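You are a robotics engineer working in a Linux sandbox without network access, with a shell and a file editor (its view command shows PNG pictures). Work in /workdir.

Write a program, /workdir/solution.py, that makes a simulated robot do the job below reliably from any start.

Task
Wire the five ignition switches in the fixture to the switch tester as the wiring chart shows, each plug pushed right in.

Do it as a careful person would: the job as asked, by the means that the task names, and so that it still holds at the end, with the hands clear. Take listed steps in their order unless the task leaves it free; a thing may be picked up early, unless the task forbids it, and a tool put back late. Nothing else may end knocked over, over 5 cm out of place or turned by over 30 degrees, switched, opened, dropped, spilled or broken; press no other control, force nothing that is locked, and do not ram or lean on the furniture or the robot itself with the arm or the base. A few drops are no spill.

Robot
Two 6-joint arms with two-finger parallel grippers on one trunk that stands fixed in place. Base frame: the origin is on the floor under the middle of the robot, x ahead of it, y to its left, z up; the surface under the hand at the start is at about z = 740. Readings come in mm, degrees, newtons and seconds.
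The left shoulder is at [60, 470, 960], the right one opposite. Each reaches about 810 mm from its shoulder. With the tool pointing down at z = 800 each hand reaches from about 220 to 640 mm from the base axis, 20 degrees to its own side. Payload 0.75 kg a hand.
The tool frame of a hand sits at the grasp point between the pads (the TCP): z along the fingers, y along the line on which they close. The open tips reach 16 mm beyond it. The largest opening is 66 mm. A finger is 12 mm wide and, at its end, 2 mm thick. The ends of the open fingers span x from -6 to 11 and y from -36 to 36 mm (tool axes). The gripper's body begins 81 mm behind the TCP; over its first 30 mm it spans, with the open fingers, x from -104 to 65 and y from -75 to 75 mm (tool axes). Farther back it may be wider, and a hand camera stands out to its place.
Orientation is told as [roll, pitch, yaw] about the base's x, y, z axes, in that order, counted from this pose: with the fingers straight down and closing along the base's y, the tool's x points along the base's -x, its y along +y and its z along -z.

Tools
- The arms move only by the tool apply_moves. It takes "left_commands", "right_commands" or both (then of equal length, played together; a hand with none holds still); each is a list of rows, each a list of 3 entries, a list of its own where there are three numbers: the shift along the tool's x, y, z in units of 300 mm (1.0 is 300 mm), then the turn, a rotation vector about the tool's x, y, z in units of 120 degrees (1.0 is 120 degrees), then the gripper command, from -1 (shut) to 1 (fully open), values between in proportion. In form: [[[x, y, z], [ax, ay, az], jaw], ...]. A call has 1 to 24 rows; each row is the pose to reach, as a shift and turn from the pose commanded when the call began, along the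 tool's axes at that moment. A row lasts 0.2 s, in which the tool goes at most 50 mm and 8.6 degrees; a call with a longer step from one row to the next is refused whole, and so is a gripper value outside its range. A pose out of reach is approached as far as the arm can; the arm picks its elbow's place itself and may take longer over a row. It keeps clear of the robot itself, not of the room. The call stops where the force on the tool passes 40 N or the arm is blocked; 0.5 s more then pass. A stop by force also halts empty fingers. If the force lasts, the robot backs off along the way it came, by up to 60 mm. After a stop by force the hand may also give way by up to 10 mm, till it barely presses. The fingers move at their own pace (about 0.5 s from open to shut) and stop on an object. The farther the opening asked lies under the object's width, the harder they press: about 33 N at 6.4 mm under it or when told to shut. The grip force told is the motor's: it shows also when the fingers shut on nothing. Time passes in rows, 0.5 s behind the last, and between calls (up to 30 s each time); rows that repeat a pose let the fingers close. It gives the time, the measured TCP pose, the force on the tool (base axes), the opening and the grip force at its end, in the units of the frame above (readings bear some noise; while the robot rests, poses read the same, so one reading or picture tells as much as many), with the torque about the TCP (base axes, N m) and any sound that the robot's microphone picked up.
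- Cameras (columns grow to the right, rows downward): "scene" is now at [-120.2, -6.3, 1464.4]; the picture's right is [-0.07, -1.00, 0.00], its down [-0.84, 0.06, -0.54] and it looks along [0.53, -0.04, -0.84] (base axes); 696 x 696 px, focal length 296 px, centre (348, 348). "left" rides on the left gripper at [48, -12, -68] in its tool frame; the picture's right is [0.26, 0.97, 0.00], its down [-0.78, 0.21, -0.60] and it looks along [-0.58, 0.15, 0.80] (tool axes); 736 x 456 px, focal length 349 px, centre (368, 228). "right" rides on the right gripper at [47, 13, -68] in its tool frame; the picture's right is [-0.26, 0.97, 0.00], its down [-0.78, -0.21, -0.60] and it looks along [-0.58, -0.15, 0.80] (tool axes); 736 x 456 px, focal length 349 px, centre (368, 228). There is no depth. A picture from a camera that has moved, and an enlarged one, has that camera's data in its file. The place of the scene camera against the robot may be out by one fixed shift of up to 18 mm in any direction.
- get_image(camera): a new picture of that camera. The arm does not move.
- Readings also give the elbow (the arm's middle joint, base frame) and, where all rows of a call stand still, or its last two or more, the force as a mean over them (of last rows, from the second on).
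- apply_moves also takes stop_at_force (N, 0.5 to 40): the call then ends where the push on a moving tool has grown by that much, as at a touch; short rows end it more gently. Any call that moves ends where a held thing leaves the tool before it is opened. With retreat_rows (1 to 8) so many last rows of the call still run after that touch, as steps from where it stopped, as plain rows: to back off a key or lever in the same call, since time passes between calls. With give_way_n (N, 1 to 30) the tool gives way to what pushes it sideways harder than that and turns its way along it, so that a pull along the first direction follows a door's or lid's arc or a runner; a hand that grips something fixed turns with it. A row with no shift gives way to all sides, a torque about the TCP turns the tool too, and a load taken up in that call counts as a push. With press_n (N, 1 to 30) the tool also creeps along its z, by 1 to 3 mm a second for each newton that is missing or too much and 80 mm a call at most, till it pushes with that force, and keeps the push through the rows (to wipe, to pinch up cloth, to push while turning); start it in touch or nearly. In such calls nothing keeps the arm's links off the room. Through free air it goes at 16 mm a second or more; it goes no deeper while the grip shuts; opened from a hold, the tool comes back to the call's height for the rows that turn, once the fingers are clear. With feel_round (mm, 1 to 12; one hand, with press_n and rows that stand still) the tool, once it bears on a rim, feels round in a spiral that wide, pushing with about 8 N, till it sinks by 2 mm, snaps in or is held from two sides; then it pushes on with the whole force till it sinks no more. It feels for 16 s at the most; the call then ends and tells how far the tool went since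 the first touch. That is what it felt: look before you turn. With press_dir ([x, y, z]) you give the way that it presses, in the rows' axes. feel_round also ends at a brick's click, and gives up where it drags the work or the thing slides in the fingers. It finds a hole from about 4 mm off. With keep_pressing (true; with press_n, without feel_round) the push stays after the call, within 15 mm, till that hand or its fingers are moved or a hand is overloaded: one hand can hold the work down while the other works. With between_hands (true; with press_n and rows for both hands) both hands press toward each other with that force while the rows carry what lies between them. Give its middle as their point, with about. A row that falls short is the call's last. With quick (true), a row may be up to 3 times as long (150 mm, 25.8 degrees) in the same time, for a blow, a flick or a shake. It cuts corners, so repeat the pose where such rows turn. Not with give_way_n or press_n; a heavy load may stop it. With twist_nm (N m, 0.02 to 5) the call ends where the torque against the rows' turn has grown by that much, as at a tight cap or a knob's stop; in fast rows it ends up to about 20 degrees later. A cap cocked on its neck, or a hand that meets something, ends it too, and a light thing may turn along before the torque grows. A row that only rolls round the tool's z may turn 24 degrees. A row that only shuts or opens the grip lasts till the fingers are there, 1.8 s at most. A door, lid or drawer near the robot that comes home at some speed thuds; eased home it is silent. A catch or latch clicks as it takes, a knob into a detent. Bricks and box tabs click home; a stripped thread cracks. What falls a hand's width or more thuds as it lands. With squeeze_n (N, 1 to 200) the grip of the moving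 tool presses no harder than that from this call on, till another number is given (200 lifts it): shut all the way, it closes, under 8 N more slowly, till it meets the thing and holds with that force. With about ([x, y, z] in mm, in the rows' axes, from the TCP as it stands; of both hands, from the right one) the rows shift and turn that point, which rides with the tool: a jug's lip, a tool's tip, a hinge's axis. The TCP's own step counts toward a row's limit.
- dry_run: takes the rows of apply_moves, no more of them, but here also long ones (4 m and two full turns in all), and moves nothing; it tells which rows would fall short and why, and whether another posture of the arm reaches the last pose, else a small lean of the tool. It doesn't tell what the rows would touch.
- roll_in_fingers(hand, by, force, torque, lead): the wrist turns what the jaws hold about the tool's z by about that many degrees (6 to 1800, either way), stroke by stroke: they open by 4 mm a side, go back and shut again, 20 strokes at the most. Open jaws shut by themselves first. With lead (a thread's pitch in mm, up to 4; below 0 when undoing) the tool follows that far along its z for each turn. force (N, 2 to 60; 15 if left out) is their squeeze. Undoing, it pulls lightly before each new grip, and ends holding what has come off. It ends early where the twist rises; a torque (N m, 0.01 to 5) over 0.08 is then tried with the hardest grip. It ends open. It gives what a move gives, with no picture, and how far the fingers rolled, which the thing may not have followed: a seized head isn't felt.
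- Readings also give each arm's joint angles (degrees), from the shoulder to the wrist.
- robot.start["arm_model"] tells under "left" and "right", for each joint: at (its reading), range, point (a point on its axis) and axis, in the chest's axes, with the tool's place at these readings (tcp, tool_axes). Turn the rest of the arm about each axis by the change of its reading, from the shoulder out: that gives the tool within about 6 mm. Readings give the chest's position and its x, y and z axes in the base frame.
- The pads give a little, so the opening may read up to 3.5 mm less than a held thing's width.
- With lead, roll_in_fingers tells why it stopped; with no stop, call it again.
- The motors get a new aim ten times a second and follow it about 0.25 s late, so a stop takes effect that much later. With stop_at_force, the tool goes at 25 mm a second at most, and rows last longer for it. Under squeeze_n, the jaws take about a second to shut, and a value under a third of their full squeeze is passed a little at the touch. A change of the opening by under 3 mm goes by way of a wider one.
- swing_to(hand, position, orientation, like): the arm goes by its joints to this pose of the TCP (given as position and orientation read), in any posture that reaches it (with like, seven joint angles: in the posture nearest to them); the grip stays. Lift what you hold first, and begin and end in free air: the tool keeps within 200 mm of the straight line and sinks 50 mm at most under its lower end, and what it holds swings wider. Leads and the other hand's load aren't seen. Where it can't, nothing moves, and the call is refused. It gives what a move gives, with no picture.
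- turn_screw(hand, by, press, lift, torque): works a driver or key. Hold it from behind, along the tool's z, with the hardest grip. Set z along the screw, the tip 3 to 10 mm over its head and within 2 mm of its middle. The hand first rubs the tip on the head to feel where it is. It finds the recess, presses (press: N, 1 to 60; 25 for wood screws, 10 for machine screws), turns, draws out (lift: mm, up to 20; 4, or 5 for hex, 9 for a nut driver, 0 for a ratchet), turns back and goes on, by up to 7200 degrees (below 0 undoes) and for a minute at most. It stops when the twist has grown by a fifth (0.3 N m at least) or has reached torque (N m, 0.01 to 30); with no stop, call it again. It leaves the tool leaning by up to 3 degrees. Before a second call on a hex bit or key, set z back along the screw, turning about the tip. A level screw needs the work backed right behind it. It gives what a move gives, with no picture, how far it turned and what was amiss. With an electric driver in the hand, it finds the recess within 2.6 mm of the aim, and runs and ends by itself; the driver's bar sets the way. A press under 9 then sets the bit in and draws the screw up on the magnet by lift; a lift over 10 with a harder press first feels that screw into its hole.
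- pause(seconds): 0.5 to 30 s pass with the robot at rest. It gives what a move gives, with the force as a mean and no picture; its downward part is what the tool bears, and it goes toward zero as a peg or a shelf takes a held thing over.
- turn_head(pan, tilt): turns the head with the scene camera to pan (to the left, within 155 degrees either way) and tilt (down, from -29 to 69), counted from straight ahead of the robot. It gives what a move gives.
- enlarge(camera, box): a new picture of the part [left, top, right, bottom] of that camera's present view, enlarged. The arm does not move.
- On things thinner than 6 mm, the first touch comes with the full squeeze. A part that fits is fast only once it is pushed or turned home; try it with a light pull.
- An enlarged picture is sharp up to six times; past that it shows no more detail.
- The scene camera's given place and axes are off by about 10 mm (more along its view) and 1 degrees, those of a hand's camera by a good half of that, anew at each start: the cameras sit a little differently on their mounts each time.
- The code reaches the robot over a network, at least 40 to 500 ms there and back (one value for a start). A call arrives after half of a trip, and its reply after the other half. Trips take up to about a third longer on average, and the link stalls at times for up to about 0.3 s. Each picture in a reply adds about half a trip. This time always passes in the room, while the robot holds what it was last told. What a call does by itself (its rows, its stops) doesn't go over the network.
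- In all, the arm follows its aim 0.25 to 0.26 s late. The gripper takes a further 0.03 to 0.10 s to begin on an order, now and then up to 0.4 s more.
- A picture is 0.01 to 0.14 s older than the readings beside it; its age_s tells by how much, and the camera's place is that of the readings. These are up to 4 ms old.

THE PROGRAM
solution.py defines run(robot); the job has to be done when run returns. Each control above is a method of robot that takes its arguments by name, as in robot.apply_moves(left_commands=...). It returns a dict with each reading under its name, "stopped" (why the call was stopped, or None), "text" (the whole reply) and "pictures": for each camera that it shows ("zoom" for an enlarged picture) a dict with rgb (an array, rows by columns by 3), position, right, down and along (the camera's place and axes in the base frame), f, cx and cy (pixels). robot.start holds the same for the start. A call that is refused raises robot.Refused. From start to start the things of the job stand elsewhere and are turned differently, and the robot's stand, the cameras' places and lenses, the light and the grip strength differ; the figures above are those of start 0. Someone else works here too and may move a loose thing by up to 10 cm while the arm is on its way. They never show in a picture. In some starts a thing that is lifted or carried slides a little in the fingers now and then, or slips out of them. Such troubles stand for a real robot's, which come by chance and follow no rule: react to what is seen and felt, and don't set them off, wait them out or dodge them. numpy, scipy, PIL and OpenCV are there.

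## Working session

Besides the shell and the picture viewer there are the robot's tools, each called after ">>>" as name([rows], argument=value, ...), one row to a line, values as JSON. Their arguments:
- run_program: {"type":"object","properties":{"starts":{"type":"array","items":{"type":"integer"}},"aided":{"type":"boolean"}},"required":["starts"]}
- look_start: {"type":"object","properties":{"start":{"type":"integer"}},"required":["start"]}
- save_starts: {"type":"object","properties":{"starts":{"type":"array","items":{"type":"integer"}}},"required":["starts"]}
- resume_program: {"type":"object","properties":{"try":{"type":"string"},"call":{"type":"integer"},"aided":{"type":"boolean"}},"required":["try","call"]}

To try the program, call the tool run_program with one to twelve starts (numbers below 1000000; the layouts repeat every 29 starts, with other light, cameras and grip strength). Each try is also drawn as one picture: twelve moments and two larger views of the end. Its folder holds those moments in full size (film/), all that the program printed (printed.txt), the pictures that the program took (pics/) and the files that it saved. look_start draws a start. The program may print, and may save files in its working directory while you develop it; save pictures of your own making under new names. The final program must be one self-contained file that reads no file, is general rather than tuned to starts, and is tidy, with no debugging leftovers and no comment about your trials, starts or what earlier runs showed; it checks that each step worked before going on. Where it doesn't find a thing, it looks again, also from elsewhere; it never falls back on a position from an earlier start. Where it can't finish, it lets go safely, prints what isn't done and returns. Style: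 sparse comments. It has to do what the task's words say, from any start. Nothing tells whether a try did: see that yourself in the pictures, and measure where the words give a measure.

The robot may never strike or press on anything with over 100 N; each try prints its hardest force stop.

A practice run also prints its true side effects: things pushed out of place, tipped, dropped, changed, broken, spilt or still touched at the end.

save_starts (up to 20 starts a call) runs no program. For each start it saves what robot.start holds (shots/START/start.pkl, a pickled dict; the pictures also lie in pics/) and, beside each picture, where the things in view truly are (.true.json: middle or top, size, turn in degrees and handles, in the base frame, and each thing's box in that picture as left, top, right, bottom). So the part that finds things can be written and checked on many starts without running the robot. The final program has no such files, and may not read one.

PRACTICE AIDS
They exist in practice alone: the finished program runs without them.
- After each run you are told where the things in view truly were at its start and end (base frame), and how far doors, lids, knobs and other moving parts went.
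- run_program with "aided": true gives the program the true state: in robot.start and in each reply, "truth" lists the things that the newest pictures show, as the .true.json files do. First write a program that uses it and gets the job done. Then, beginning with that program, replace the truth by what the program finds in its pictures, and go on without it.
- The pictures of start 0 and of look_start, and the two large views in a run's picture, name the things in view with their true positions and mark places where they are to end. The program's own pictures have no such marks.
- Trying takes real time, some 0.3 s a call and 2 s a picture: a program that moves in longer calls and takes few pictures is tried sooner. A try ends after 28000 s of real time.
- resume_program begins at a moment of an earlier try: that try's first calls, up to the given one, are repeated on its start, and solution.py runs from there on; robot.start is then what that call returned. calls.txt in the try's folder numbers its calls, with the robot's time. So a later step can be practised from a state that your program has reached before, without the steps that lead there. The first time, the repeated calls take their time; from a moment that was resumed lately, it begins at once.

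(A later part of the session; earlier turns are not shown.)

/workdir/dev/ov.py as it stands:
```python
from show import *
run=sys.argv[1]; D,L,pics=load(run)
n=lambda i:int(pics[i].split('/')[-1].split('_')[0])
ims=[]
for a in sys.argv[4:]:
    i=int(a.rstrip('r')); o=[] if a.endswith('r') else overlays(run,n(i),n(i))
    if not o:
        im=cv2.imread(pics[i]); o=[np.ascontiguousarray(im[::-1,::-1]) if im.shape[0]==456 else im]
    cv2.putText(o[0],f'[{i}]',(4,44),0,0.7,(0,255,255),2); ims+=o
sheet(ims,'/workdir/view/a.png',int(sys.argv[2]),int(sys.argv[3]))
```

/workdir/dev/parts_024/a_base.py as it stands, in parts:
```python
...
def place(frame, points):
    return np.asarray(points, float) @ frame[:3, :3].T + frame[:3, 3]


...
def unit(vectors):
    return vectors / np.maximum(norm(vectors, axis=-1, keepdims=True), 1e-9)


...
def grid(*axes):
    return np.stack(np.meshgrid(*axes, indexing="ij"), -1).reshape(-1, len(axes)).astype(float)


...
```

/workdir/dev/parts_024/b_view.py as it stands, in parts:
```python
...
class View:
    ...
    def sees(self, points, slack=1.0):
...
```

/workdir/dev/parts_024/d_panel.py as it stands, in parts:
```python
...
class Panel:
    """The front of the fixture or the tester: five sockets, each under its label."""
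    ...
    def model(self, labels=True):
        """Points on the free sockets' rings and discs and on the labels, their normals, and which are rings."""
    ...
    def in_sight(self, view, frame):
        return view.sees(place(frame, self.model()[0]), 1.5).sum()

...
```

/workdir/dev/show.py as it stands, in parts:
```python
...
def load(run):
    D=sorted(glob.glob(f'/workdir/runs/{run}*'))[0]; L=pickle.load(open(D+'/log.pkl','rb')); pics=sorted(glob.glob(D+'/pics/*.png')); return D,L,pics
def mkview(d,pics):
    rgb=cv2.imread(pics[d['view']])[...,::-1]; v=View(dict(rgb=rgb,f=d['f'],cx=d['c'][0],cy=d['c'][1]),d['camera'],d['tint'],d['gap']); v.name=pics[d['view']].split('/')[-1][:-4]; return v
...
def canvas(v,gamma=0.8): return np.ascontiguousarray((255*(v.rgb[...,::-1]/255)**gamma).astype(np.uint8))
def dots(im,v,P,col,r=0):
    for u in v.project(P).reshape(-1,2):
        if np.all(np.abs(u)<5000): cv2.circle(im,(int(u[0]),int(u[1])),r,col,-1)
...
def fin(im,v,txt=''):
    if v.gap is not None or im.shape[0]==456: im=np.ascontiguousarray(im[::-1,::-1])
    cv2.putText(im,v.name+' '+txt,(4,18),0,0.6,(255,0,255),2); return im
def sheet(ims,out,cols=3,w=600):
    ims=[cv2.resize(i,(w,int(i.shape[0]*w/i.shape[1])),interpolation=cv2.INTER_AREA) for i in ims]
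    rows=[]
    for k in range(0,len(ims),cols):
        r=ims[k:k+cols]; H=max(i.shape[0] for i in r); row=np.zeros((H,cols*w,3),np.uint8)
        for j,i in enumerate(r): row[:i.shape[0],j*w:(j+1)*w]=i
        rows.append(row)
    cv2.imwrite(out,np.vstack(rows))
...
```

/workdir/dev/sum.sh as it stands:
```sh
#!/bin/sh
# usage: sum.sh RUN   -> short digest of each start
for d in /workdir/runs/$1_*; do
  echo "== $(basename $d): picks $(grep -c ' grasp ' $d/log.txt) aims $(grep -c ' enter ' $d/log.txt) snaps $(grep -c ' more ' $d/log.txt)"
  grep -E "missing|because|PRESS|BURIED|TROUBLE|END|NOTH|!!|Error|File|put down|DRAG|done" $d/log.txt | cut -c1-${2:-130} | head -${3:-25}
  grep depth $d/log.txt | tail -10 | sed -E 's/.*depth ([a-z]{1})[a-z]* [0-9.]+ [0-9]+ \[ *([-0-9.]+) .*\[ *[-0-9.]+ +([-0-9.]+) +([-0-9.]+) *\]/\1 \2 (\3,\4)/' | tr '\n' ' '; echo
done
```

>>> run_program(starts=[58,2074,2014,2065,2048,2075,2001,2018,2020,2051])

```text
start 58: the program ran to its end; ended at 1007 s after 525 calls; force stops 0; side effects: none; picture: runs/028_start58/film.png
truly, at the start (base frame, mm): red lead middle [388.0, 70.0, 743.0]; red plug middle [382.0, 342.0, 746.0], turned -105.0 degrees; red plug middle [394.0, -201.0, 746.0], turned -41.0 degrees; yellow lead middle [468.0, -81.0, 743.0]; yellow plug middle [493.0, 190.0, 746.0], turned -77.0 degrees; yellow plug middle [442.0, -351.0, 746.0], turned -170.0 degrees; green lead middle [287.0, 65.0, 743.0]; green plug middle [315.0, 334.0, 746.0], turned -153.0 degrees; green plug middle [278.0, -206.0, 746.0], turned -82.0 degrees; blue lead middle [322.0, -15.0, 743.0]; blue plug middle [270.0, 250.0, 747.0], turned -74.0 degrees; blue plug middle [354.0, -284.0, 746.0], turned -148.0 degrees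; white lead middle [436.0, 42.0, 743.0]; white plug middle [446.0, 313.0, 746.0], turned -146.0 degrees; white plug middle [426.0, -230.0, 746.0], turned -51.0 degrees; switch fixture middle [569.0, 186.0, 797.0], turned -88.0 degrees
truly, at the end (base frame, mm): red lead middle [416.0, 83.0, 760.0]; red plug middle [508.0, 284.0, 780.0], turned 86.0 degrees; red plug middle [530.0, -80.0, 780.0], turned 106.0 degrees; yellow lead middle [407.0, 86.0, 760.0]; yellow plug middle [510.0, 234.0, 780.0], turned -158.0 degrees; yellow plug middle [530.0, -30.0, 780.0], turned -91.0 degrees; green lead middle [412.0, 0.0, 762.0]; green plug middle [511.0, 184.0, 780.0], turned 23.0 degrees; green plug middle [530.0, -180.0, 780.0], turned 96.0 degrees; blue lead middle [414.0, -50.0, 759.0]; blue plug middle [513.0, 135.0, 780.0], turned 32.0 degrees; blue plug middle [530.0, -230.0, 780.0], turned -161.0 degrees; white lead middle [404.0, 16.0, 757.0]; white plug middle [515.0, 85.0, 780.0], turned 81.0 degrees; white plug middle [530.0, -130.0, 780.0], turned 164.0 degrees; dial hub middle [383.0, -500.0, 745.0], turned -90.0 degrees

start 2074: the program ran to its end; ended at 641 s after 350 calls; force stops 0; side effects: none; picture: runs/028_start2074/film.png
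truly, at the start (base frame, mm): red lead middle [361.0, -149.0, 744.0]; red plug middle [292.0, 111.0, 746.0], turned -58.0 degrees; red plug middle [403.0, -415.0, 746.0], turned -62.0 degrees; yellow lead middle [475.0, -54.0, 743.0]; yellow plug middle [480.0, 217.0, 746.0], turned -73.0 degrees; yellow plug middle [470.0, -326.0, 746.0], turned -166.0 degrees; green lead middle [344.0, -8.0, 743.0]; green plug middle [393.0, 253.0, 746.0], turned -153.0 degrees; green plug middle [304.0, -274.0, 746.0], turned 102.0 degrees; blue lead middle [502.0, 29.0, 743.0]; blue plug middle [499.0, 301.0, 746.0], turned -61.0 degrees; blue plug middle [505.0, -242.0, 746.0], turned -103.0 degrees; white lead middle [398.0, -54.0, 744.0]; white plug middle [346.0, 209.0, 746.0], turned -90.0 degrees; white plug middle [415.0, -322.0, 746.0], turned -83.0 degrees; switch tester middle [588.0, -180.0, 797.0], turned -90.0 degrees
truly, at the end (base frame, mm): red lead middle [428.0, 45.0, 762.0]; red plug middle [531.0, 240.0, 780.0], turned 79.0 degrees; red plug middle [530.0, -130.0, 779.0], turned 169.0 degrees; yellow lead middle [418.0, 17.0, 756.0]; yellow plug middle [531.0, 190.0, 780.0], turned 39.0 degrees; yellow plug middle [530.0, -80.0, 780.0], turned 119.0 degrees; green lead middle [426.0, -38.0, 762.0]; green plug middle [531.0, 140.0, 780.0], turned -11.0 degrees; green plug middle [530.0, -230.0, 780.0], turned 96.0 degrees; blue lead middle [441.0, -74.0, 757.0]; blue plug middle [531.0, 90.0, 780.0], turned 75.0 degrees; blue plug middle [530.0, -280.0, 780.0], turned -91.0 degrees; white lead middle [400.0, -66.0, 755.0]; white plug middle [530.0, 40.0, 780.0], turned -78.0 degrees; white plug middle [530.0, -180.0, 780.0], turned 93.0 degrees; dial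 hub middle [383.0, -550.0, 745.0], turned -90.0 degrees

start 2014: the program ran to its end; ended at 870 s after 446 calls; force stops 0; side effects: none; picture: runs/028_start2014/film.png
truly, at the start (base frame, mm): red lead middle [399.0, 8.0, 744.0]; red plug middle [341.0, 273.0, 746.0], turned 98.0 degrees; red plug middle [457.0, -257.0, 746.0], turned -27.0 degrees; yellow lead middle [376.0, -129.0, 744.0]; yellow plug middle [433.0, 136.0, 746.0], turned -151.0 degrees; yellow plug middle [298.0, -389.0, 746.0], turned -25.0 degrees; green lead middle [344.0, -83.0, 743.0]; green plug middle [347.0, 187.0, 749.0], turned 7.0 degrees; green plug middle [340.0, -352.0, 746.0], turned -174.0 degrees; blue lead middle [376.0, 10.0, 744.0]; blue plug middle [400.0, 277.0, 746.0], turned -24.0 degrees; blue plug middle [372.0, -256.0, 747.0], turned -87.0 degrees; white lead middle [256.0, 3.0, 743.0]; white plug middle [226.0, 273.0, 746.0], turned -137.0 degrees; white plug middle [287.0, -267.0, 746.0], turned -43.0 degrees; switch tester middle [538.0, -180.0, 797.0], turned -90.0 degrees
truly, at the end (base frame, mm): red lead middle [376.0, 39.0, 755.0]; red plug middle [477.0, 220.0, 779.0], turned 70.0 degrees; red plug middle [481.0, -130.0, 780.0], turned 129.0 degrees; yellow lead middle [361.0, 23.0, 762.0]; yellow plug middle [473.0, 170.0, 780.0], turned 132.0 degrees; yellow plug middle [481.0, -80.0, 780.0], turned 77.0 degrees; green lead middle [364.0, -52.0, 757.0]; green plug middle [469.0, 121.0, 780.0], turned -6.0 degrees; green plug middle [480.0, -230.0, 779.0], turned 104.0 degrees; blue lead middle [364.0, -106.0, 755.0]; blue plug middle [464.0, 71.0, 779.0], turned 2.0 degrees; blue plug middle [481.0, -280.0, 780.0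], turned 96.0 degrees; white lead middle [338.0, -74.0, 757.0]; white plug middle [460.0, 21.0, 779.0], turned 22.0 degrees; white plug middle [481.0, -180.0, 780.0], turned -178.0 degrees; dial hub middle [333.0, -550.0, 745.0], turned -90.0 degrees

start 2065: the program ran to its end; ended at 682 s after 365 calls; force stops 0; side effects: none; picture: runs/028_start2065/film.png
truly, at the start (base frame, mm): red lead middle [354.0, -59.0, 744.0]; red plug middle [403.0, 209.0, 746.0], turned -107.0 degrees; red plug middle [311.0, -327.0, 746.0], turned 62.0 degrees; yellow lead middle [471.0, -38.0, 743.0]; yellow plug middle [493.0, 233.0, 746.0], turned -76.0 degrees; yellow plug middle [449.0, -309.0, 746.0], turned -169.0 degrees; green lead middle [308.0, 50.0, 743.0]; green plug middle [307.0, 322.0, 746.0], turned -155.0 degrees; green plug middle [308.0, -222.0, 746.0], turned -100.0 degrees; blue lead middle [423.0, 89.0, 743.0]; blue plug middle [419.0, 361.0, 746.0], turned -36.0 degrees; blue plug middle [427.0, -182.0, 746.0], turned -125.0 degrees; white lead middle [369.0, 37.0, 743.0]; white plug middle [371.0, 306.0, 746.0], turned -107.0 degrees; white plug middle [364.0, -233.0, 746.0], turned -81.0 degrees; switch tester middle [588.0, -80.0, 797.0], turned -90.0 degrees
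truly, at the end (base frame, mm): red lead middle [409.0, 138.0, 755.0]; red plug middle [505.0, 320.0, 779.0], turned 85.0 degrees; red plug middle [531.0, -30.0, 780.0], turned -94.0 degrees; yellow lead middle [413.0, 94.0, 760.0]; yellow plug middle [509.0, 270.0, 780.0], turned 50.0 degrees; yellow plug middle [531.0, 20.0, 780.0], turned -90.0 degrees; green lead middle [408.0, 40.0, 759.0]; green plug middle [513.0, 220.0, 780.0], turned 65.0 degrees; green plug middle [531.0, -130.0, 780.0], turned 154.0 degrees; blue lead middle [421.0, 10.0, 756.0]; blue plug middle [516.0, 170.0, 780.0], turned 32.0 degrees; blue plug middle [531.0, -180.0, 780.0], turned 100.0 degrees; white lead middle [393.0, 19.0, 755.0]; white plug middle [520.0, 120.0, 780.0], turned 19.0 degrees; white plug middle [531.0, -80.0, 780.0], turned 110.0 degrees; dial hub middle [383.0, -450.0, 745.0], turned -90.0 degrees

start 2048: the program ran to its end; ended at 632 s after 381 calls; force stops 0; side effects: none; picture: runs/028_start2048/film.png
truly, at the start (base frame, mm): red lead middle [410.0, 32.0, 743.0]; red plug middle [379.0, 300.0, 746.0], turned 142.0 degrees; red plug middle [416.0, -239.0, 746.0], turned 93.0 degrees; yellow lead middle [371.0, -37.0, 743.0]; yellow plug middle [415.0, 231.0, 746.0], turned -84.0 degrees; yellow plug middle [327.0, -305.0, 746.0], turned 144.0 degrees; green lead middle [278.0, 55.0, 743.0]; green plug middle [280.0, 327.0, 746.0], turned -145.0 degrees; green plug middle [276.0, -217.0, 746.0], turned -70.0 degrees; blue lead middle [451.0, 128.0, 743.0]; blue plug middle [391.0, 393.0, 746.0], turned 105.0 degrees; blue plug middle [510.0, -137.0, 746.0], turned 124.0 degrees; white lead middle [342.0, 109.0, 743.0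]; white plug middle [351.0, 381.0, 746.0], turned -164.0 degrees; white plug middle [333.0, -162.0, 746.0], turned -29.0 degrees; switch fixture middle [546.0, 244.0, 797.0], turned -90.0 degrees
truly, at the end (base frame, mm): red lead middle [409.0, 148.0, 756.0]; red plug middle [490.0, 344.0, 780.0], turned -90.0 degrees; red plug middle [530.0, -30.0, 780.0], turned -91.0 degrees; yellow lead middle [398.0, 117.0, 759.0]; yellow plug middle [490.0, 294.0, 780.0], turned -90.0 degrees; yellow plug middle [530.0, 20.0, 780.0], turned -91.0 degrees; green lead middle [406.0, 55.0, 763.0]; green plug middle [489.0, 244.0, 780.0], turned 77.0 degrees; green plug middle [531.0, -130.0, 780.0], turned 101.0 degrees; blue lead middle [421.0, 22.0, 757.0]; blue plug middle [489.0, 194.0, 780.0], turned -23.0 degrees; blue plug middle [531.0, -180.0, 780.0], turned -90.0 degrees; white lead middle [381.0, 30.0, 755.0]; white plug middle [489.0, 144.0, 780.0], turned -1.0 degrees; white plug middle [530.0, -80.0, 780.0], turned 93.0 degrees; dial hub middle [383.0, -450.0, 745.0], turned -90.0 degrees

start 2075: the program ran to its end; ended at 675 s after 374 calls; force stops 0; side effects: none; picture: runs/028_start2075/film.png
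truly, at the start (base frame, mm): red lead middle [442.0, -74.0, 744.0]; red plug middle [413.0, 195.0, 746.0], turned -10.0 degrees; red plug middle [472.0, -344.0, 746.0], turned -56.0 degrees; yellow lead middle [405.0, -106.0, 744.0]; yellow plug middle [463.0, 159.0, 746.0], turned -71.0 degrees; yellow plug middle [360.0, -374.0, 746.0], turned 153.0 degrees; green lead middle [343.0, 106.0, 744.0]; green plug middle [381.0, 376.0, 746.0], turned -107.0 degrees; green plug middle [311.0, -163.0, 746.0], turned 170.0 degrees; blue lead middle [459.0, 89.0, 743.0]; blue plug middle [507.0, 355.0, 746.0], turned -67.0 degrees; blue plug middle [414.0, -178.0, 746.0], turned -121.0 degrees; white lead middle [352.0, -26.0, 743.0]; white plug middle [315.0, 237.0, 746.0], turned -73.0 degrees; white plug middle [395.0, -291.0, 746.0], turned -89.0 degrees; switch fixture middle [571.0, 167.0, 797.0], turned -85.0 degrees
truly, at the end (base frame, mm): red lead middle [414.0, 65.0, 758.0]; red plug middle [504.0, 261.0, 780.0], turned -84.0 degrees; red plug middle [531.0, -80.0, 780.0], turned 106.0 degrees; yellow lead middle [404.0, 44.0, 759.0]; yellow plug middle [509.0, 211.0, 780.0], turned 90.0 degrees; yellow plug middle [531.0, -30.0, 780.0], turned -94.0 degrees; green lead middle [407.0, -9.0, 761.0]; green plug middle [513.0, 162.0, 780.0], turned 29.0 degrees; green plug middle [531.0, -180.0, 780.0], turned 162.0 degrees; blue lead middle [415.0, -46.0, 756.0]; blue plug middle [518.0, 112.0, 780.0], turned 53.0 degrees; blue plug middle [531.0, -230.0, 780.0], turned 155.0 degrees; white lead middle [396.0, -37.0, 759.0]; white plug middle [523.0, 62.0, 780.0], turned 36.0 degrees; white plug middle [531.0, -130.0, 780.0], turned 149.0 degrees; dial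 hub middle [383.0, -500.0, 745.0], turned -90.0 degrees

start 2001: the program ran to its end; ended at 604 s after 369 calls; force stops 0; side effects: none; picture: runs/028_start2001/film.png
truly, at the start (base frame, mm): red lead middle [388.0, 70.0, 743.0]; red plug middle [382.0, 342.0, 746.0], turned -105.0 degrees; red plug middle [394.0, -201.0, 746.0], turned -41.0 degrees; yellow lead middle [468.0, -81.0, 743.0]; yellow plug middle [493.0, 190.0, 746.0], turned -77.0 degrees; yellow plug middle [442.0, -351.0, 746.0], turned -170.0 degrees; green lead middle [287.0, 65.0, 743.0]; green plug middle [315.0, 334.0, 746.0], turned -153.0 degrees; green plug middle [278.0, -206.0, 746.0], turned -82.0 degrees; blue lead middle [322.0, -15.0, 743.0]; blue plug middle [270.0, 250.0, 747.0], turned -74.0 degrees; blue plug middle [354.0, -284.0, 746.0], turned -148.0 degrees; white lead middle [436.0, 42.0, 743.0]; white plug middle [446.0, 313.0, 746.0], turned -146.0 degrees; white plug middle [426.0, -230.0, 746.0], turned -51.0 degrees; switch tester middle [588.0, -130.0, 797.0], turned -90.0 degrees
truly, at the end (base frame, mm): red lead middle [415.0, 84.0, 759.0]; red plug middle [508.0, 284.0, 779.0], turned 85.0 degrees; red plug middle [530.0, -80.0, 780.0], turned 154.0 degrees; yellow lead middle [406.0, 86.0, 760.0]; yellow plug middle [510.0, 235.0, 780.0], turned 165.0 degrees; yellow plug middle [530.0, -30.0, 780.0], turned -89.0 degrees; green lead middle [412.0, 1.0, 761.0]; green plug middle [511.0, 185.0, 780.0], turned -11.0 degrees; green plug middle [530.0, -180.0, 779.0], turned 167.0 degrees; blue lead middle [414.0, -50.0, 758.0]; blue plug middle [513.0, 135.0, 779.0], turned -5.0 degrees; blue plug middle [530.0, -230.0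, 779.0], turned 180.0 degrees; white lead middle [405.0, 16.0, 756.0]; white plug middle [514.0, 85.0, 780.0], turned 14.0 degrees; white plug middle [530.0, -130.0, 780.0], turned -177.0 degrees; dial hub middle [383.0, -500.0, 745.0], turned -90.0 degrees

start 2018: the program ran to its end; ended at 691 s after 396 calls; force stops 0; side effects: none; picture: runs/028_start2018/film.png
truly, at the start (base frame, mm): red lead middle [379.0, -150.0, 743.0]; red plug middle [328.0, 93.0, 746.0], turned -39.0 degrees; red plug middle [382.0, -391.0, 746.0], turned -59.0 degrees; yellow lead middle [430.0, -49.0, 743.0]; yellow plug middle [402.0, 221.0, 746.0], turned 120.0 degrees; yellow plug middle [443.0, -321.0, 746.0], turned 21.0 degrees; green lead middle [265.0, -107.0, 744.0]; green plug middle [227.0, 162.0, 746.0], turned -6.0 degrees; green plug middle [307.0, -374.0, 746.0], turned 140.0 degrees; blue lead middle [382.0, 18.0, 744.0]; blue plug middle [363.0, 282.0, 746.0], turned 18.0 degrees; blue plug middle [307.0, -234.0, 746.0], turned -119.0 degrees; white lead middle [287.0, -19.0, 743.0]; white plug middle [278.0, 253.0, 746.0], turned 89.0 degrees; white plug middle [273.0, -289.0, 746.0], turned 59.0 degrees; switch fixture middle [519.0, 133.0, 797.0], turned -86.0 degrees
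truly, at the end (base frame, mm): red lead middle [365.0, 28.0, 762.0]; red plug middle [453.0, 228.0, 780.0], turned -86.0 degrees; red plug middle [480.0, -130.0, 780.0], turned -173.0 degrees; yellow lead middle [350.0, 29.0, 757.0]; yellow plug middle [457.0, 178.0, 779.0], turned -86.0 degrees; yellow plug middle [480.0, -80.0, 780.0], turned -147.0 degrees; green lead middle [361.0, -57.0, 760.0]; green plug middle [461.0, 128.0, 779.0], turned 20.0 degrees; green plug middle [480.0, -230.0, 780.0], turned 102.0 degrees; blue lead middle [372.0, -92.0, 758.0]; blue plug middle [465.0, 78.0, 780.0], turned 104.0 degrees; blue plug middle [480.0, -280.0, 779.0], turned 89.0 degrees; white lead middle [341.0, -71.0, 757.0]; white plug middle [468.0, 29.0, 780.0], turned 58.0 degrees; white plug middle [480.0, -180.0, 780.0], turned -162.0 degrees; dial hub middle [333.0, -550.0, 745.0], turned -90.0 degrees

start 2020: the program ran to its end; ended at 2085 s after 870 calls; force stops 0; side effects: none; picture: runs/028_start2020/film.png
truly, at the start (base frame, mm): red lead middle [316.0, -60.0, 743.0]; red plug middle [328.0, 208.0, 746.0], turned 118.0 degrees; red plug middle [331.0, -331.0, 746.0], turned 23.0 degrees; yellow lead middle [473.0, -13.0, 743.0]; yellow plug middle [462.0, 258.0, 746.0], turned -69.0 degrees; yellow plug middle [484.0, -285.0, 746.0], turned -162.0 degrees; green lead middle [375.0, 15.0, 743.0]; green plug middle [359.0, 287.0, 746.0], turned -106.0 degrees; green plug middle [400.0, -255.0, 746.0], turned -98.0 degrees; blue lead middle [395.0, 127.0, 743.0]; blue plug middle [387.0, 399.0, 746.0], turned 79.0 degrees; blue plug middle [412.0, -143.0, 746.0], turned 116.0 degrees; white lead middle [292.0,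 -12.0, 745.0]; white plug middle [316.0, 257.0, 746.0], turned -1.0 degrees; white plug middle [285.0, -281.0, 746.0], turned -167.0 degrees; switch tester middle [588.0, -80.0, 797.0], turned -90.0 degrees
truly, at the end (base frame, mm): red lead middle [431.0, 145.0, 758.0]; red plug middle [530.0, 340.0, 780.0], turned 88.0 degrees; red plug middle [530.0, -30.0, 780.0], turned -94.0 degrees; yellow lead middle [373.0, 97.0, 745.0]; yellow plug middle [489.0, 300.0, 746.0], turned -6.0 degrees; yellow plug middle [293.0, -89.0, 747.0], turned -152.0 degrees; green lead middle [427.0, 51.0, 755.0]; green plug middle [530.0, 240.0, 780.0], turned 32.0 degrees; green plug middle [530.0, -131.0, 780.0], turned 143.0 degrees; blue lead middle [428.0, 6.0, 755.0]; blue plug middle [530.0, 190.0, 780.0], turned 9.0 degrees; blue plug middle [531.0, -180.0, 780.0], turned 138.0 degrees; white lead middle [410.0, 17.0, 759.0]; white plug middle [530.0, 140.0, 780.0], turned -90.0 degrees; white plug middle [530.0, -80.0, 780.0], turned -89.0 degrees; dial hub middle [383.0, -450.0, 745.0], turned -90.0 degrees

start 2051: the program ran to its end; ended at 1150 s after 515 calls; force stops 0; side effects: none; picture: runs/028_start2051/film.png
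truly, at the start (base frame, mm): red lead middle [455.0, -143.0, 744.0]; red plug middle [400.0, 119.0, 746.0], turned 55.0 degrees; red plug middle [507.0, -408.0, 746.0], turned -24.0 degrees; yellow lead middle [374.0, -75.0, 743.0]; yellow plug middle [358.0, 196.0, 746.0], turned -21.0 degrees; yellow plug middle [390.0, -347.0, 746.0], turned 179.0 degrees; green lead middle [292.0, -75.0, 744.0]; green plug middle [256.0, 194.0, 746.0], turned -110.0 degrees; green plug middle [329.0, -344.0, 746.0], turned -35.0 degrees; blue lead middle [447.0, 42.0, 743.0]; blue plug middle [443.0, 312.0, 746.0], turned -63.0 degrees; blue plug middle [448.0, -229.0, 746.0], turned -96.0 degrees; white lead middle [283.0, 3.0, 743.0]; white plug middle [277.0, 274.0, 746.0], turned -112.0 degrees; white plug middle [284.0, -267.0, 746.0], turned -100.0 degrees; switch tester middle [538.0, -180.0, 797.0], turned -90.0 degrees
truly, at the end (base frame, mm): red lead middle [365.0, 18.0, 765.0]; red plug middle [453.0, 220.0, 780.0], turned 18.0 degrees; red plug middle [481.0, -130.0, 780.0], turned 151.0 degrees; yellow lead middle [356.0, 3.0, 757.0]; yellow plug middle [454.0, 170.0, 780.0], turned 0.0 degrees; yellow plug middle [481.0, -80.0, 780.0], turned 153.0 degrees; green lead middle [360.0, -45.0, 762.0]; green plug middle [456.0, 120.0, 780.0], turned 55.0 degrees; green plug middle [481.0, -230.0, 780.0], turned 107.0 degrees; blue lead middle [377.0, -85.0, 756.0]; blue plug middle [457.0, 70.0, 780.0], turned 15.0 degrees; blue plug middle [481.0, -280.0, 780.0], turned -85.0 degrees; white lead middle [342.0, -49.0, 759.0]; white plug middle [459.0, 21.0, 779.0], turned 0.0 degrees; white plug middle [481.0, -180.0, 780.0], turned 173.0 degrees; dial hub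 middle [333.0, -550.0, 745.0], turned -90.0 degrees
```

```bash
cd /workdir; sh dev/sum.sh 028 120 12
```

```text
== 028_start2001: picks 10 aims 11 snaps 10
[130] END []
r -0.3 (-2.1,0.9) y 0.4 (-2.7,-0.7) g -0.1 (0.1,-0.4) b 0.3 (-3.7,-1.) w 0.3 (-2.8,-1.3) r -0.1 (-0.4,-0.3) y -0.3 (2.3,0.) g -0.6 (-0.8,-0.2) b -0.4 (-1.,-0.4) w -0. (-2.1,0.2) 
== 028_start2014: picks 11 aims 10 snaps 10
[27] PRESS [('yellow', 1)]
[49]   because the red plug lies badly in the fingers
[49]   put down [ 390.  -310.   747.9] -70
[49] TROUBLE the red plug lies badly in the fingers
[53]   missing {'red': 0, 'yellow': 0, 'green': 0, 'blue': 1, 'white': 0}
[65] PRESS [('red', 1)]
[147] PRESS [('white', 1)]
[152] END []
r -0.3 (-1.8,0.1) y -0.2 (-0.2,-0.1) g -0.4 (-1.,-0.2) b -0.4 (-1.8,-0.) w -0.4 (-1.5,-0.2) r -0.1 (-0.6,-0.1) y -0.3 (0.6,0.2) g -0.6 (-1.,-0.3) b -0.3 (0.2,-0.5) w -0.4 (0.5,0.) 
== 028_start2018: picks 10 aims 11 snaps 10
[130] END []
r 0.2 (-0.4,0.) y 0. (-2.3,-0.3) g -0.4 (-1.5,-0.1) b 0.2 (-0.2,0.4) w 0.1 (-0.4,0.) r -0.1 (-0.9,-0.) y -0.4 (0.2,-0.1) g -0.4 (-0.4,-0.2) b -0.3 (-1.1,-0.7) w -0.1 (-0.7,0.3) 
== 028_start2020: picks 23 aims 9 snaps 8
[25]   because the sockets were not seen from the hand
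[25]   put down [440.  -50.  747.9] -45
[25] TROUBLE the sockets were not seen from the hand
[37]   because the yellow plug has to be picked up anew
[37]   put down [440.  -50.  747.9] -45
[37] TROUBLE the yellow plug has to be picked up anew
[48]   because the sockets were not seen from the hand
[48]   put down [440.  -50.  747.9] -45
[48] TROUBLE the sockets were not seen from the hand
[61]   because the yellow plug lies badly in the fingers
[61]   put down [440.  340.  747.9] 70
[61] TROUBLE the yellow plug lies badly in the fingers
b -0.2 (-0.4,-0.4) w -0.2 (-0.6,0.8) r 0.1 (-2.,-0.) g 0.1 (-0.9,-0.4) b 0.3 (-3.3,-0.3) w 0.5 (-2.5,-1.) r -0.1 (-0.5,-0.2) g -0.6 (0.7,0.8) b -0.1 (-0.8,-0.5) w -0.2 (-0.7,0.8) 
== 028_start2048: picks 10 aims 12 snaps 10
[130] END []
r -0.1 (-2.3,-0.2) y -0.2 (-0.7,0.1) g -0.7 (-0.,0.3) b 0. (-2.1,0.) w -0.5 (-1.3,-0.4) r -0.2 (-0.5,-0.) y -0.3 (-0.5,0.4) g -0.5 (0.4,-0.2) b -0.2 (-0.4,-0.4) w -0.1 (-1.4,0.1) 
== 028_start2051: picks 14 aims 13 snaps 10
[54]   BURIED 0.20168067226890757
   !! call 142 t 343.0 stopped in row 4 (left hand): the held thing left the tool; the commanded pose is now the measure
[55]   because the left arm was stopped: stopped in row 4 (left hand): the held thing left the tool; the commanded pose 
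[55] TROUBLE the left arm was stopped: stopped in row 4 (left hand): the held thing left the tool; the commanded pose is
[60]   BURIED 0.05042016806722689
[62]   because another lead lies over the red plug
[62] TROUBLE another lead lies over the red plug
[64] PRESS [('yellow', 0)]
[74]   because another lead lies over the red plug
[74] TROUBLE another lead lies over the red plug
[81]   because another lead lies over the red plug
[81] TROUBLE another lead lies over the red plug
r 0.1 (-0.8,-0.3) y 0.3 (-2.,-0.3) g -0.2 (0.5,0.1) b -0.2 (-0.9,-0.4) w 0.3 (-4.7,-0.7) r -0.1 (0.1,0.2) y -0.4 (0.2,-0.4) g -0.4 (1.7,-0.8) b -0.3 (0.5,-0.5) w -0.2 (-1.7,0.2) 
== 028_start2065: picks 10 aims 10 snaps 10
[127] END []
r -0. (-3.4,-1.1) y 0.4 (-1.9,-0.4) g 0.1 (-1.3,-0.4) b 0.1 (-1.4,-0.5) w 0.3 (-2.6,-0.5) r -0.3 (0.8,-0.1) y -0.2 (1.,0.3) g -0.6 (1.5,-0.4) b -0.4 (1.4,-0.5) w 0.3 (-1.7,0.4) 
== 028_start2074: picks 10 aims 10 snaps 8
[126] END []
r -0. (-3.7,-1.9) y 0.2 (-3.5,-0.5) g -0.3 (-1.,-0.2) b 0.3 (-2.9,-0.) w 0.3 (-4.5,-0.4) r -0.6 (-2.5,0.3) y 0. (-3.3,0.8) g -0.7 (1.6,-0.8) b -0.5 (0.4,-1.3) w 0.1 (-2.3,0.8) 
== 028_start2075: picks 10 aims 12 snaps 10
[132] END []
r 0.5 (-2.,-0.6) y 0.6 (-1.8,-0.5) g -0. (-0.3,-0.7) b 0.4 (-2.7,-0.2) w 0.2 (-1.6,-0.8) r -0. (0.2,-0.1) y -0.2 (0.7,0.5) g -0.6 (1.,-0.7) b -0.4 (0.,-0.9) w -0.1 (-1.5,0.3) 
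== 028_start58: picks 15 aims 10 snaps 10
[22]   because the white plug was not seen in the fingers
[22]   put down [420.  280.  747.9] 70
[22] TROUBLE the white plug was not seen in the fingers
[30]   because the white plug was not seen in the fingers
[30]   put down [420.  270.  747.9] 70
[30] TROUBLE the white plug was not seen in the fingers
[131]   because the sockets were not seen from the hand
[131]   put down [320.  210.  747.9] 70
[131] TROUBLE the sockets were not seen from the hand
[144]   because the green plug lies badly in the fingers
[144]   put down [ 310.  -190.   747.9] -70
[144] TROUBLE the green plug lies badly in the fingers
r 0.3 (-2.7,0.2) y 0.1 (-1.8,-0.4) g -0.2 (-0.9,-0.4) b 0.3 (-2.7,-0.9) w 0.2 (-1.9,-0.6) r 0.1 (-1.2,-1.) y -0.5 (0.8,-0.) g -0.3 (0.2,-0.1) b -0.1 (-1.1,-0.2) w -0.1 (-2.,0.3) 
```

```bash
cd /workdir; grep -v -E " dry | face | depth " runs/028_start2020/log.txt | grep -E "^\[[0-9]+\] [a-z]+ [01] |because|TROUBLE|put down|lying|grasp|held|lifted|FLIP yellow|weak yellow|TUG [lr]|missing" | head -120 | cut -c1-140
```

```text
[18] yellow 1 [ 484.6 -287.6  746.4] -88
[19]   lying 1.00 68 [-1.1 -0.5 -0.7] [1.5 0.7 0.2]
[20]   lying 1.00 68 [ 0.2  0.2 -0.2] [-0.3 -0.8  0.1]
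[20]   grasp 2.9 9 0 -6 -6 0 1 0 err [-0.1  0.5 -0.9] [0.8 0.5 3.1]
[21]   lifted cover 0.00 tail 0.50
[22]   held 50 [0.3 0.1 0.7] [ 1.2 -2.8 -1.1] gap 11.7
[25]   because the sockets were not seen from the hand
[25]   put down [440.  -50.  747.9] -45
[25] TROUBLE the sockets were not seen from the hand
[34] yellow 1 [441.5 -54.  746.4] -24
[35]   lying 0.91 76 [-2.1  0.9  3.6] [-37.5   2.2   1.8]
[36]   lying 1.00 76 [ 0.   0.1 -0.3] [-0.5 -0.1 -0.1]
[36]   grasp 3.4 40 0 0 0 -6 1 0 err [2.4 0.3 0. ] [-0.8 -1.7  2.9]
[37]   lifted cover 0.00 tail 0.50
[37]   because the yellow plug has to be picked up anew
[37]   put down [440.  -50.  747.9] -45
[37] TROUBLE the yellow plug has to be picked up anew
[41] yellow 1 [440.8 -50.6 746.4] -28
[42]   lying 0.93 77 [-1.4  1.8  4.4] [-46.    2.    2.1]
[43]   lying 1.00 79 [-0.3 -1.3 -1.1] [-0.6 -0.   0.1]
[43]   grasp 6.1 37 0 -6 0 12 1 0 err [ 1.1 -0.5 -1.2] [-5.5 -6.1  2.6]
[44]   lifted cover 0.00 tail 0.50
[45]   held 47 [ 2.5 -0.  -0.7] [ 0.2 -1.1 -0.4] gap 11.8
[48]   because the sockets were not seen from the hand
[48]   put down [440.  -50.  747.9] -45
[48] TROUBLE the sockets were not seen from the hand
[57] yellow 0 [530.  353.2 746.4] 60
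[58]   lying 1.00 68 [ 0.1 -1.5  1.8] [1.2 1.9 2.3]
[59]   lying 1.00 66 [-0.   0.4  0.2] [-0.3  0.1 -0.2]
[59]   grasp 22.4 2 0 0 0 -24 1 0 err [-0.6  0.6 -2.4] [-4.3  0.7  4. ]
[60]   lifted cover 0.01 tail 1.00
[61]   held 50 [ 4.6  0.4 -7.2] [ 1.9 -2.1  0.4] gap 11.8
[61]   because the yellow plug lies badly in the fingers
[61]   put down [440.  340.  747.9] 70
[61] TROUBLE the yellow plug lies badly in the fingers
[65] blue 0 [387.9 396.  746.4] 92
[66]   lying 1.00 62 [ 1.8  1.7 -0.2] [-1.8  0.1 -0.9]
[67]   lying 1.00 60 [ 0.  -0.6  0.8] [0.6 0.5 0.2]
[67]   grasp 0.0 40 0 0 0 0 1 0 err [1.9 0.  0.4] [ 0.4 -0.4  3.2]
[68]   lifted cover 0.00 tail 1.00
[69]   held 44 [-1.2  0.1 -0.5] [-0.2  0.5 -0.1] gap 11.9
[71]   held 52 [-1.9 -0.1  0.1] [-0.6  0.9  0.4] gap 11.9
[76]   FLIP yellow [455.  -75.  746.4]
[76] blue 1 [ 415.6 -165.4  746.4] -84
[77]   lying 1.00 59 [0.1 0.3 0.5] [0.1 2.1 1. ]
[78]   lying 1.00 72 [ 0.2 -0.1 -0.3] [-0.8 -1.1 -0.2]
[78]   grasp 0.0 39 0 0 0 0 1 0 err [ 1.7 -0.8 -1.2] [-3.3 -2.   2.8]
[79]   lifted cover 0.00 tail 0.62
[80]   held 47 [ 1.1  0.  -0.1] [ 0.  -0.5  0.5] gap 11.8
[82]   held 47 [ 1.2  0.  -0.2] [ 0.2  0.4 -0.2] gap 11.7
[87] green 1 [ 399.9 -258.8  746.4] -80
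[88]   lying 0.99 64 [-0.4  1.2 -0.3] [-0.3  0.7  1.8]
[89]   lying 1.00 62 [0.1 0.1 0.3] [-0.3  0.8 -0.2]
[89]   grasp 0.0 41 0 0 0 0 1 0 err [-0.6 -0.2 -0.5] [-0.5  0.9  3.4]
[90]   lifted cover 0.00 tail 0.50
[91]   held 40 [ 2.   0.  -0.1] [ 0.1 -1.5  0.1] gap 11.6
[93]   held 46 [1.8 0.  0.1] [ 0.3 -0.4 -0.6] gap 11.6
[98] green 0 [353.8 274.9 746.4] 88
[99]   lying 0.97 58 [ 0.4  1.5 -0.7] [4.7 0.5 3.1]
[100]   lying 1.00 54 [ 0.  -1.2  0.9] [-5.6 -0.1 -0.6]
[100]   grasp 0.0 40 0 0 0 0 1 0 err [ 0.2 -0.1 -0.6] [-0.3 -0.7  1.6]
[101]   lifted cover 0.00 tail 1.00
[102]   held 48 [-0.1  0.1 -0.3] [-0.5 -0.8  1.5] gap 12.3
[104]   held 52 [-0.1  0.1 -0.2] [-0.9 -0.7  1.6] gap 12.3
[109] red 1 [ 330.5 -334.1  746.4] -96
[110]   lying 1.00 66 [-0.6  1.  -0.2] [0.  1.2 1.1]
[111]   lying 1.00 70 [0.4 0.6 0.5] [-0.5  0.6 -0.1]
[111]   grasp 0.0 41 0 0 0 0 1 0 err [ 0.3  0.4 -0.3] [-0.1  0.2  2.2]
[112]   lifted cover 0.00 tail 0.50
[113]   held 46 [0. 0. 0.] [ 0.5 -1.  -0.3] gap 11.6
[115]   held 47 [ 0.1 -0.  -0.1] [ 0.2 -0.3 -1. ] gap 11.6
[117]   held 48 [ 0.1 -0.  -0.1] [ 0.3 -0.5 -0.9] gap 11.6
[122] red 0 [339.1 229.5 746.4] 56
[123]   lying 0.99 64 [ 0.9  3.7 -3.9] [-2.1 -3.   1.8]
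[124]   lying 1.00 52 [-0.8 -1.4  2.8] [1.8 2.4 0.7]
[124]   grasp 0.0 40 0 0 0 0 1 0 err [ 0.3  1.3 -2.2] [-3.1  4.1  3. ]
[125]   lifted cover 0.00 tail 1.00
[126]   held 48 [-2.   0.1 -0.1] [-0.2  2.7 -0.1] gap 11.9
[128]   held 52 [-2.7 -0.   0.4] [-0.4  1.1 -0.6] gap 11.9
[133] white 1 [ 287.  -255.   746.4] -100
[134]   lying 0.91 64 [-3.1  1.  -0.1] [ 1.  -1.6 -0.9]
[135]   lying 0.96 57 [ 0.5 -0.3  0. ] [-0.   3.3 -0.6]
[135]   grasp 0.0 41 0 0 0 0 1 0 err [-0.2  1.1 -0.7] [0.7 0.8 3. ]
[136]   lifted cover 0.00 tail 0.51
[137]   held 32 [-1.2 -0.  -0.2] [-0.6 -3.3  1.3] gap 11.9
[139]   held 52 [-2.1  0.1  0.6] [-0.1 -0.8 -0.1] gap 11.8
[144] white 0 [337.2 268.1 746.4] 124
[145]   lying 0.93 57 [-2.4  2.4 -2.5] [-5.4 -6.8  0.4]
[146]   lying 0.95 41 [ 0.5 -0.4  2.4] [ 3.8 10.   2.8]
[146]   grasp 0.6 46 0 0 0 0 1 0 err [-0.1 -0.4 -0.1] [ 0.8 -0.2  1.7]
[147]   lifted cover 0.00 tail 1.00
[148]   held 44 [-2.3  0.1 -0.3] [-0.2 -2.7 -1.2] gap 12.0
[150]   held 54 [-3.3 -0.1  0.3] [-0.2 -1.9 -0.1] gap 11.9
[152]   held 56 [-3.4 -0.1  0.3] [-0.2 -3.2  0.2] gap 11.9
[157] yellow 1 [ 513.1 -105.4  746.4] -4
[158]   lying 0.92 72 [-2.2  0.1  3.7] [-21.2   3.1  -1.9]
[159]   lying 1.00 70 [ 0.6 -1.  -0.8] [ 0.3 -2.1 -1. ]
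[159]   FLIP yellow [ 6.7 -3.8 41.6]
[159]   because the right hand can't get at the yellow plug
[159] TROUBLE the right hand can't get at the yellow plug
[163] yellow 1 [ 514.6 -106.1  746.4] -8
[164]   lying 0.98 72 [-2.4  0.5  3.7] [-23.9   2.1  -0.3]
[164]   because the right hand can't get at the yellow plug
[164] TROUBLE the right hand can't get at the yellow plug
[168] yellow 1 [ 514.6 -106.1  746.4] -8
[169]   lying 0.98 69 [-2.6  0.2  3.5] [-24.    1.8  -0.4]
[169]   because the right hand can't get at the yellow plug
[169] TROUBLE the right hand can't get at the yellow plug
[173] yellow 1 [ 514.6 -106.1  746.4] -8
[174]   lying 0.96 71 [-2.5  0.3  4. ] [-24.    2.5  -0.2]
[174]   because the right hand can't get at the yellow plug
[174] TROUBLE the right hand can't get at the yellow plug
[178] yellow 1 [ 514.6 -106.1  746.4] -8
[179]   lying 0.50 38 [-4.7  3.9  6.8] [ 52.8   6.8 -19.2]
[179]   because the right hand can't get at the yellow plug
[179] TROUBLE the right hand can't get at the yellow plug
[183] yellow 1 [ 514.6 -106.1  746.4] -8
[184]   TUG left [380.  -72.  746.4] -24.000000000000004 0.0 38 0 0 0 0 1 0 gap 2.6 by [-40.   12.3  12. ]
[184] TROUBLE neither hand can get at the yellow plug
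[188] yellow 1 [ 480.1 -101.2  746.4] -12
```

```bash
cd /workdir/dev; grep -E "^\[(2[3-5]|4[6-8])\]" ../runs/028_start2020/log.txt | cut -c1-120; grep -E "^\[(22|30|128|129|130|131)\]" ../runs/028_start58/log.txt | cut -c1-120; python3 ov.py 028_start2020 3 560 21 22 23 24 25 46; cp ../view/a.png ../view/b.png; python3 ov.py 028_start58 3 560 21 22 30 129 130 131; python3 -c "
import cv2,numpy as np
cv2.imwrite('/workdir/view/a.png',np.vstack([cv2.imread('/workdir/view/b.png'),cv2.imread('/workdir/view/a.png')]))"
```

```text
[23]   sight False [-38.6  -3.5  67.5] -> [-38.6  -3.5  67.5]
[24]   sight False [-58.4  23.6  85.3] -> [-58.4  23.6  85.3]
[25]   sight False [-41.5 -27.9  61.2] -> [-41.5 -27.9  61.2]
[25]   because the sockets were not seen from the hand
[25]   put down [440.  -50.  747.9] -45
[25] TROUBLE the sockets were not seen from the hand
[46]   sight False [-36.4  -3.6  72.6] -> [-36.4  -3.6  72.6]
[47]   sight False [-59.5  24.9  88.5] -> [-59.5  24.9  88.5]
[48]   sight False [-39.2 -25.3  62. ] -> [-39.2 -25.3  62. ]
[48]   because the sockets were not seen from the hand
[48]   put down [440.  -50.  747.9] -45
[48] TROUBLE the sockets were not seen from the hand
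[22]   held 20 [ 4.3  0.2 -2.2] [-0.3  6.1 -1.1] gap 12.0
[22]   because the white plug was not seen in the fingers
[22]   put down [420.  280.  747.9] 70
[22] TROUBLE the white plug was not seen in the fingers
[30]   held 20 [ 2.5  0.2 -1.4] [-0.5  4.9 -1.2] gap 12.0
[30]   because the white plug was not seen in the fingers
[30]   put down [420.  270.  747.9] 70
[30] TROUBLE the white plug was not seen in the fingers
[128]   held 28 [ 2.5  0.1 -0.7] [-0.1  1.6 -0.2] gap 11.7
[129]   sight False [-37.7   1.8  69.1] -> [-37.7   1.8  69.1]
[130]   sight False [-57.  -25.   88.3] -> [-57.  -25.   88.3]
[131]   sight False [-41.9  25.1  63.6] -> [-41.9  25.1  63.6]
[131]   because the sockets were not seen from the hand
[131]   put down [320.  210.  747.9] 70
[131] TROUBLE the sockets were not seen from the hand
```

View /workdir/view/a.png

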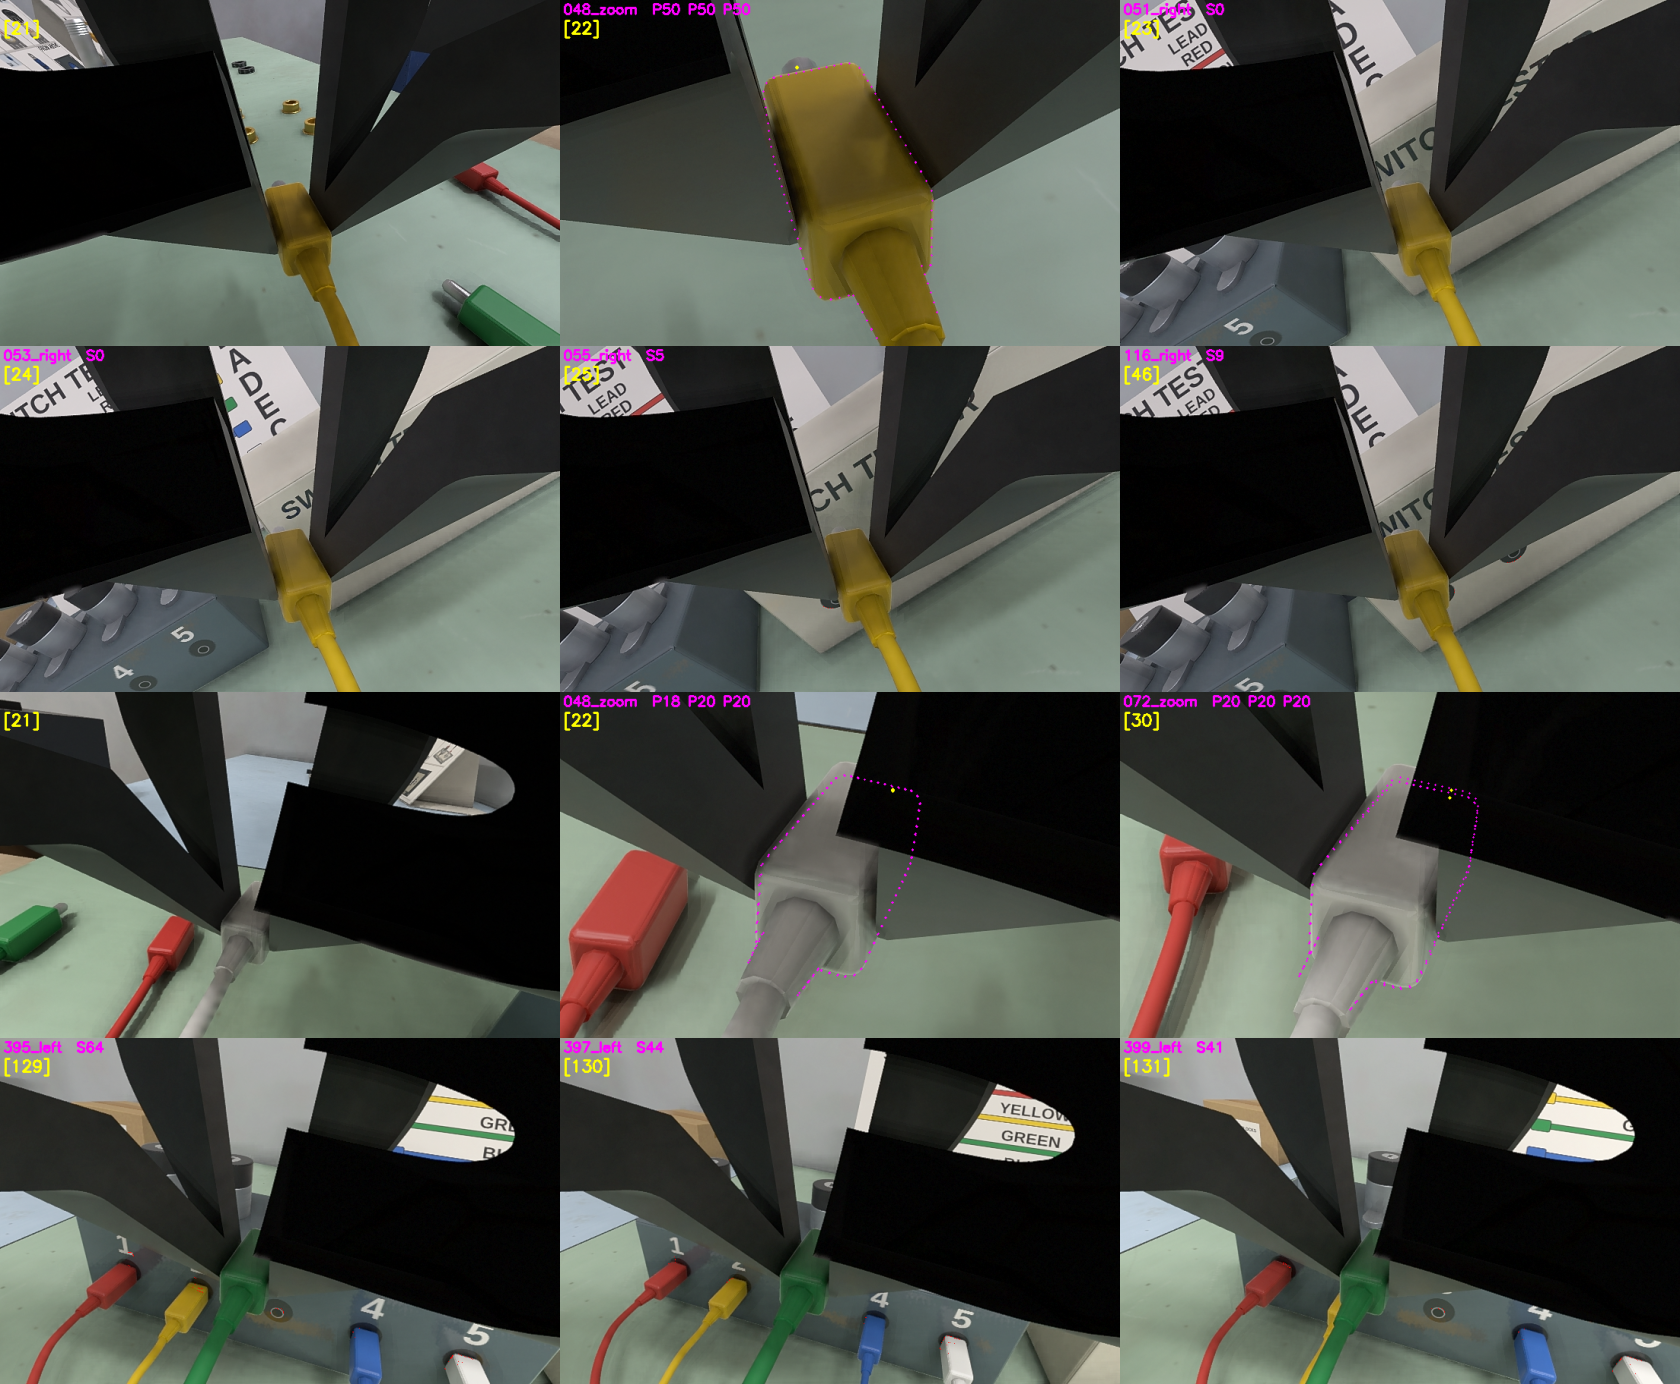

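```bash
cd /workdir/dev; cat > hk10.py <<'EOF'
from show import *
np.set_printoptions(precision=1,suppress=True,linewidth=200)
ims=[]
for run,idx in (('028_start2020',(23,46)),('028_start58',(129,130,131)),('028_start2074',(23,))):
    D,L,pics=load(run)
    for name,a,k,r,t in L:
        if name=='fit' and a[1]['view'] in idx and a[1]['gap'] is not None:
            v=mkview(a[1],pics); v.held=a[1]['held']; im=canvas(v,0.6)
            d=a[0]['panel']; p=Panel(d['origin']); p.__dict__.update(d); start,prior=a[2],a[3]
            px=grid(np.arange(4,736,8),np.arange(4,456,8)); rays=np.c_[(px-v.centre)/v.f,np.ones(len(px))]@v.camera[:3,:3].T
            P=v.eye+unit(rays)*200; s=v.sees(P,1.5)
            for u in px[~s]: cv2.circle(im,(int(u[0]),int(u[1])),1,(255,160,0),-1)
            dots(im,v,place(prior,p.model()[0]),(0,255,0)); dots(im,v,place(start,p.model()[0]),(0,0,255))
            print(run,a[1]['view'],p.in_sight(v,prior),place(inv(prior),start[:3,3]),len(r[1]))
            ims.append(fin(im,v,run))
sheet(ims,'/workdir/view/a.png',2,736)
EOF
python3 hk10.py
```

```text
028_start2020 23 0 [ -6.5 -18.9 -10.2] 0
028_start2020 46 13 [-6.6 18.1 -5. ] 9
028_start58 129 195 [ -0.    0.8 -19.1] 64
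028_start58 130 150 [ -4.    1.9 -15.3] 44
028_start58 131 117 [  0.   -0.2 -18.2] 41
028_start2074 23 503 [ 0. -1. -1.] 486
```

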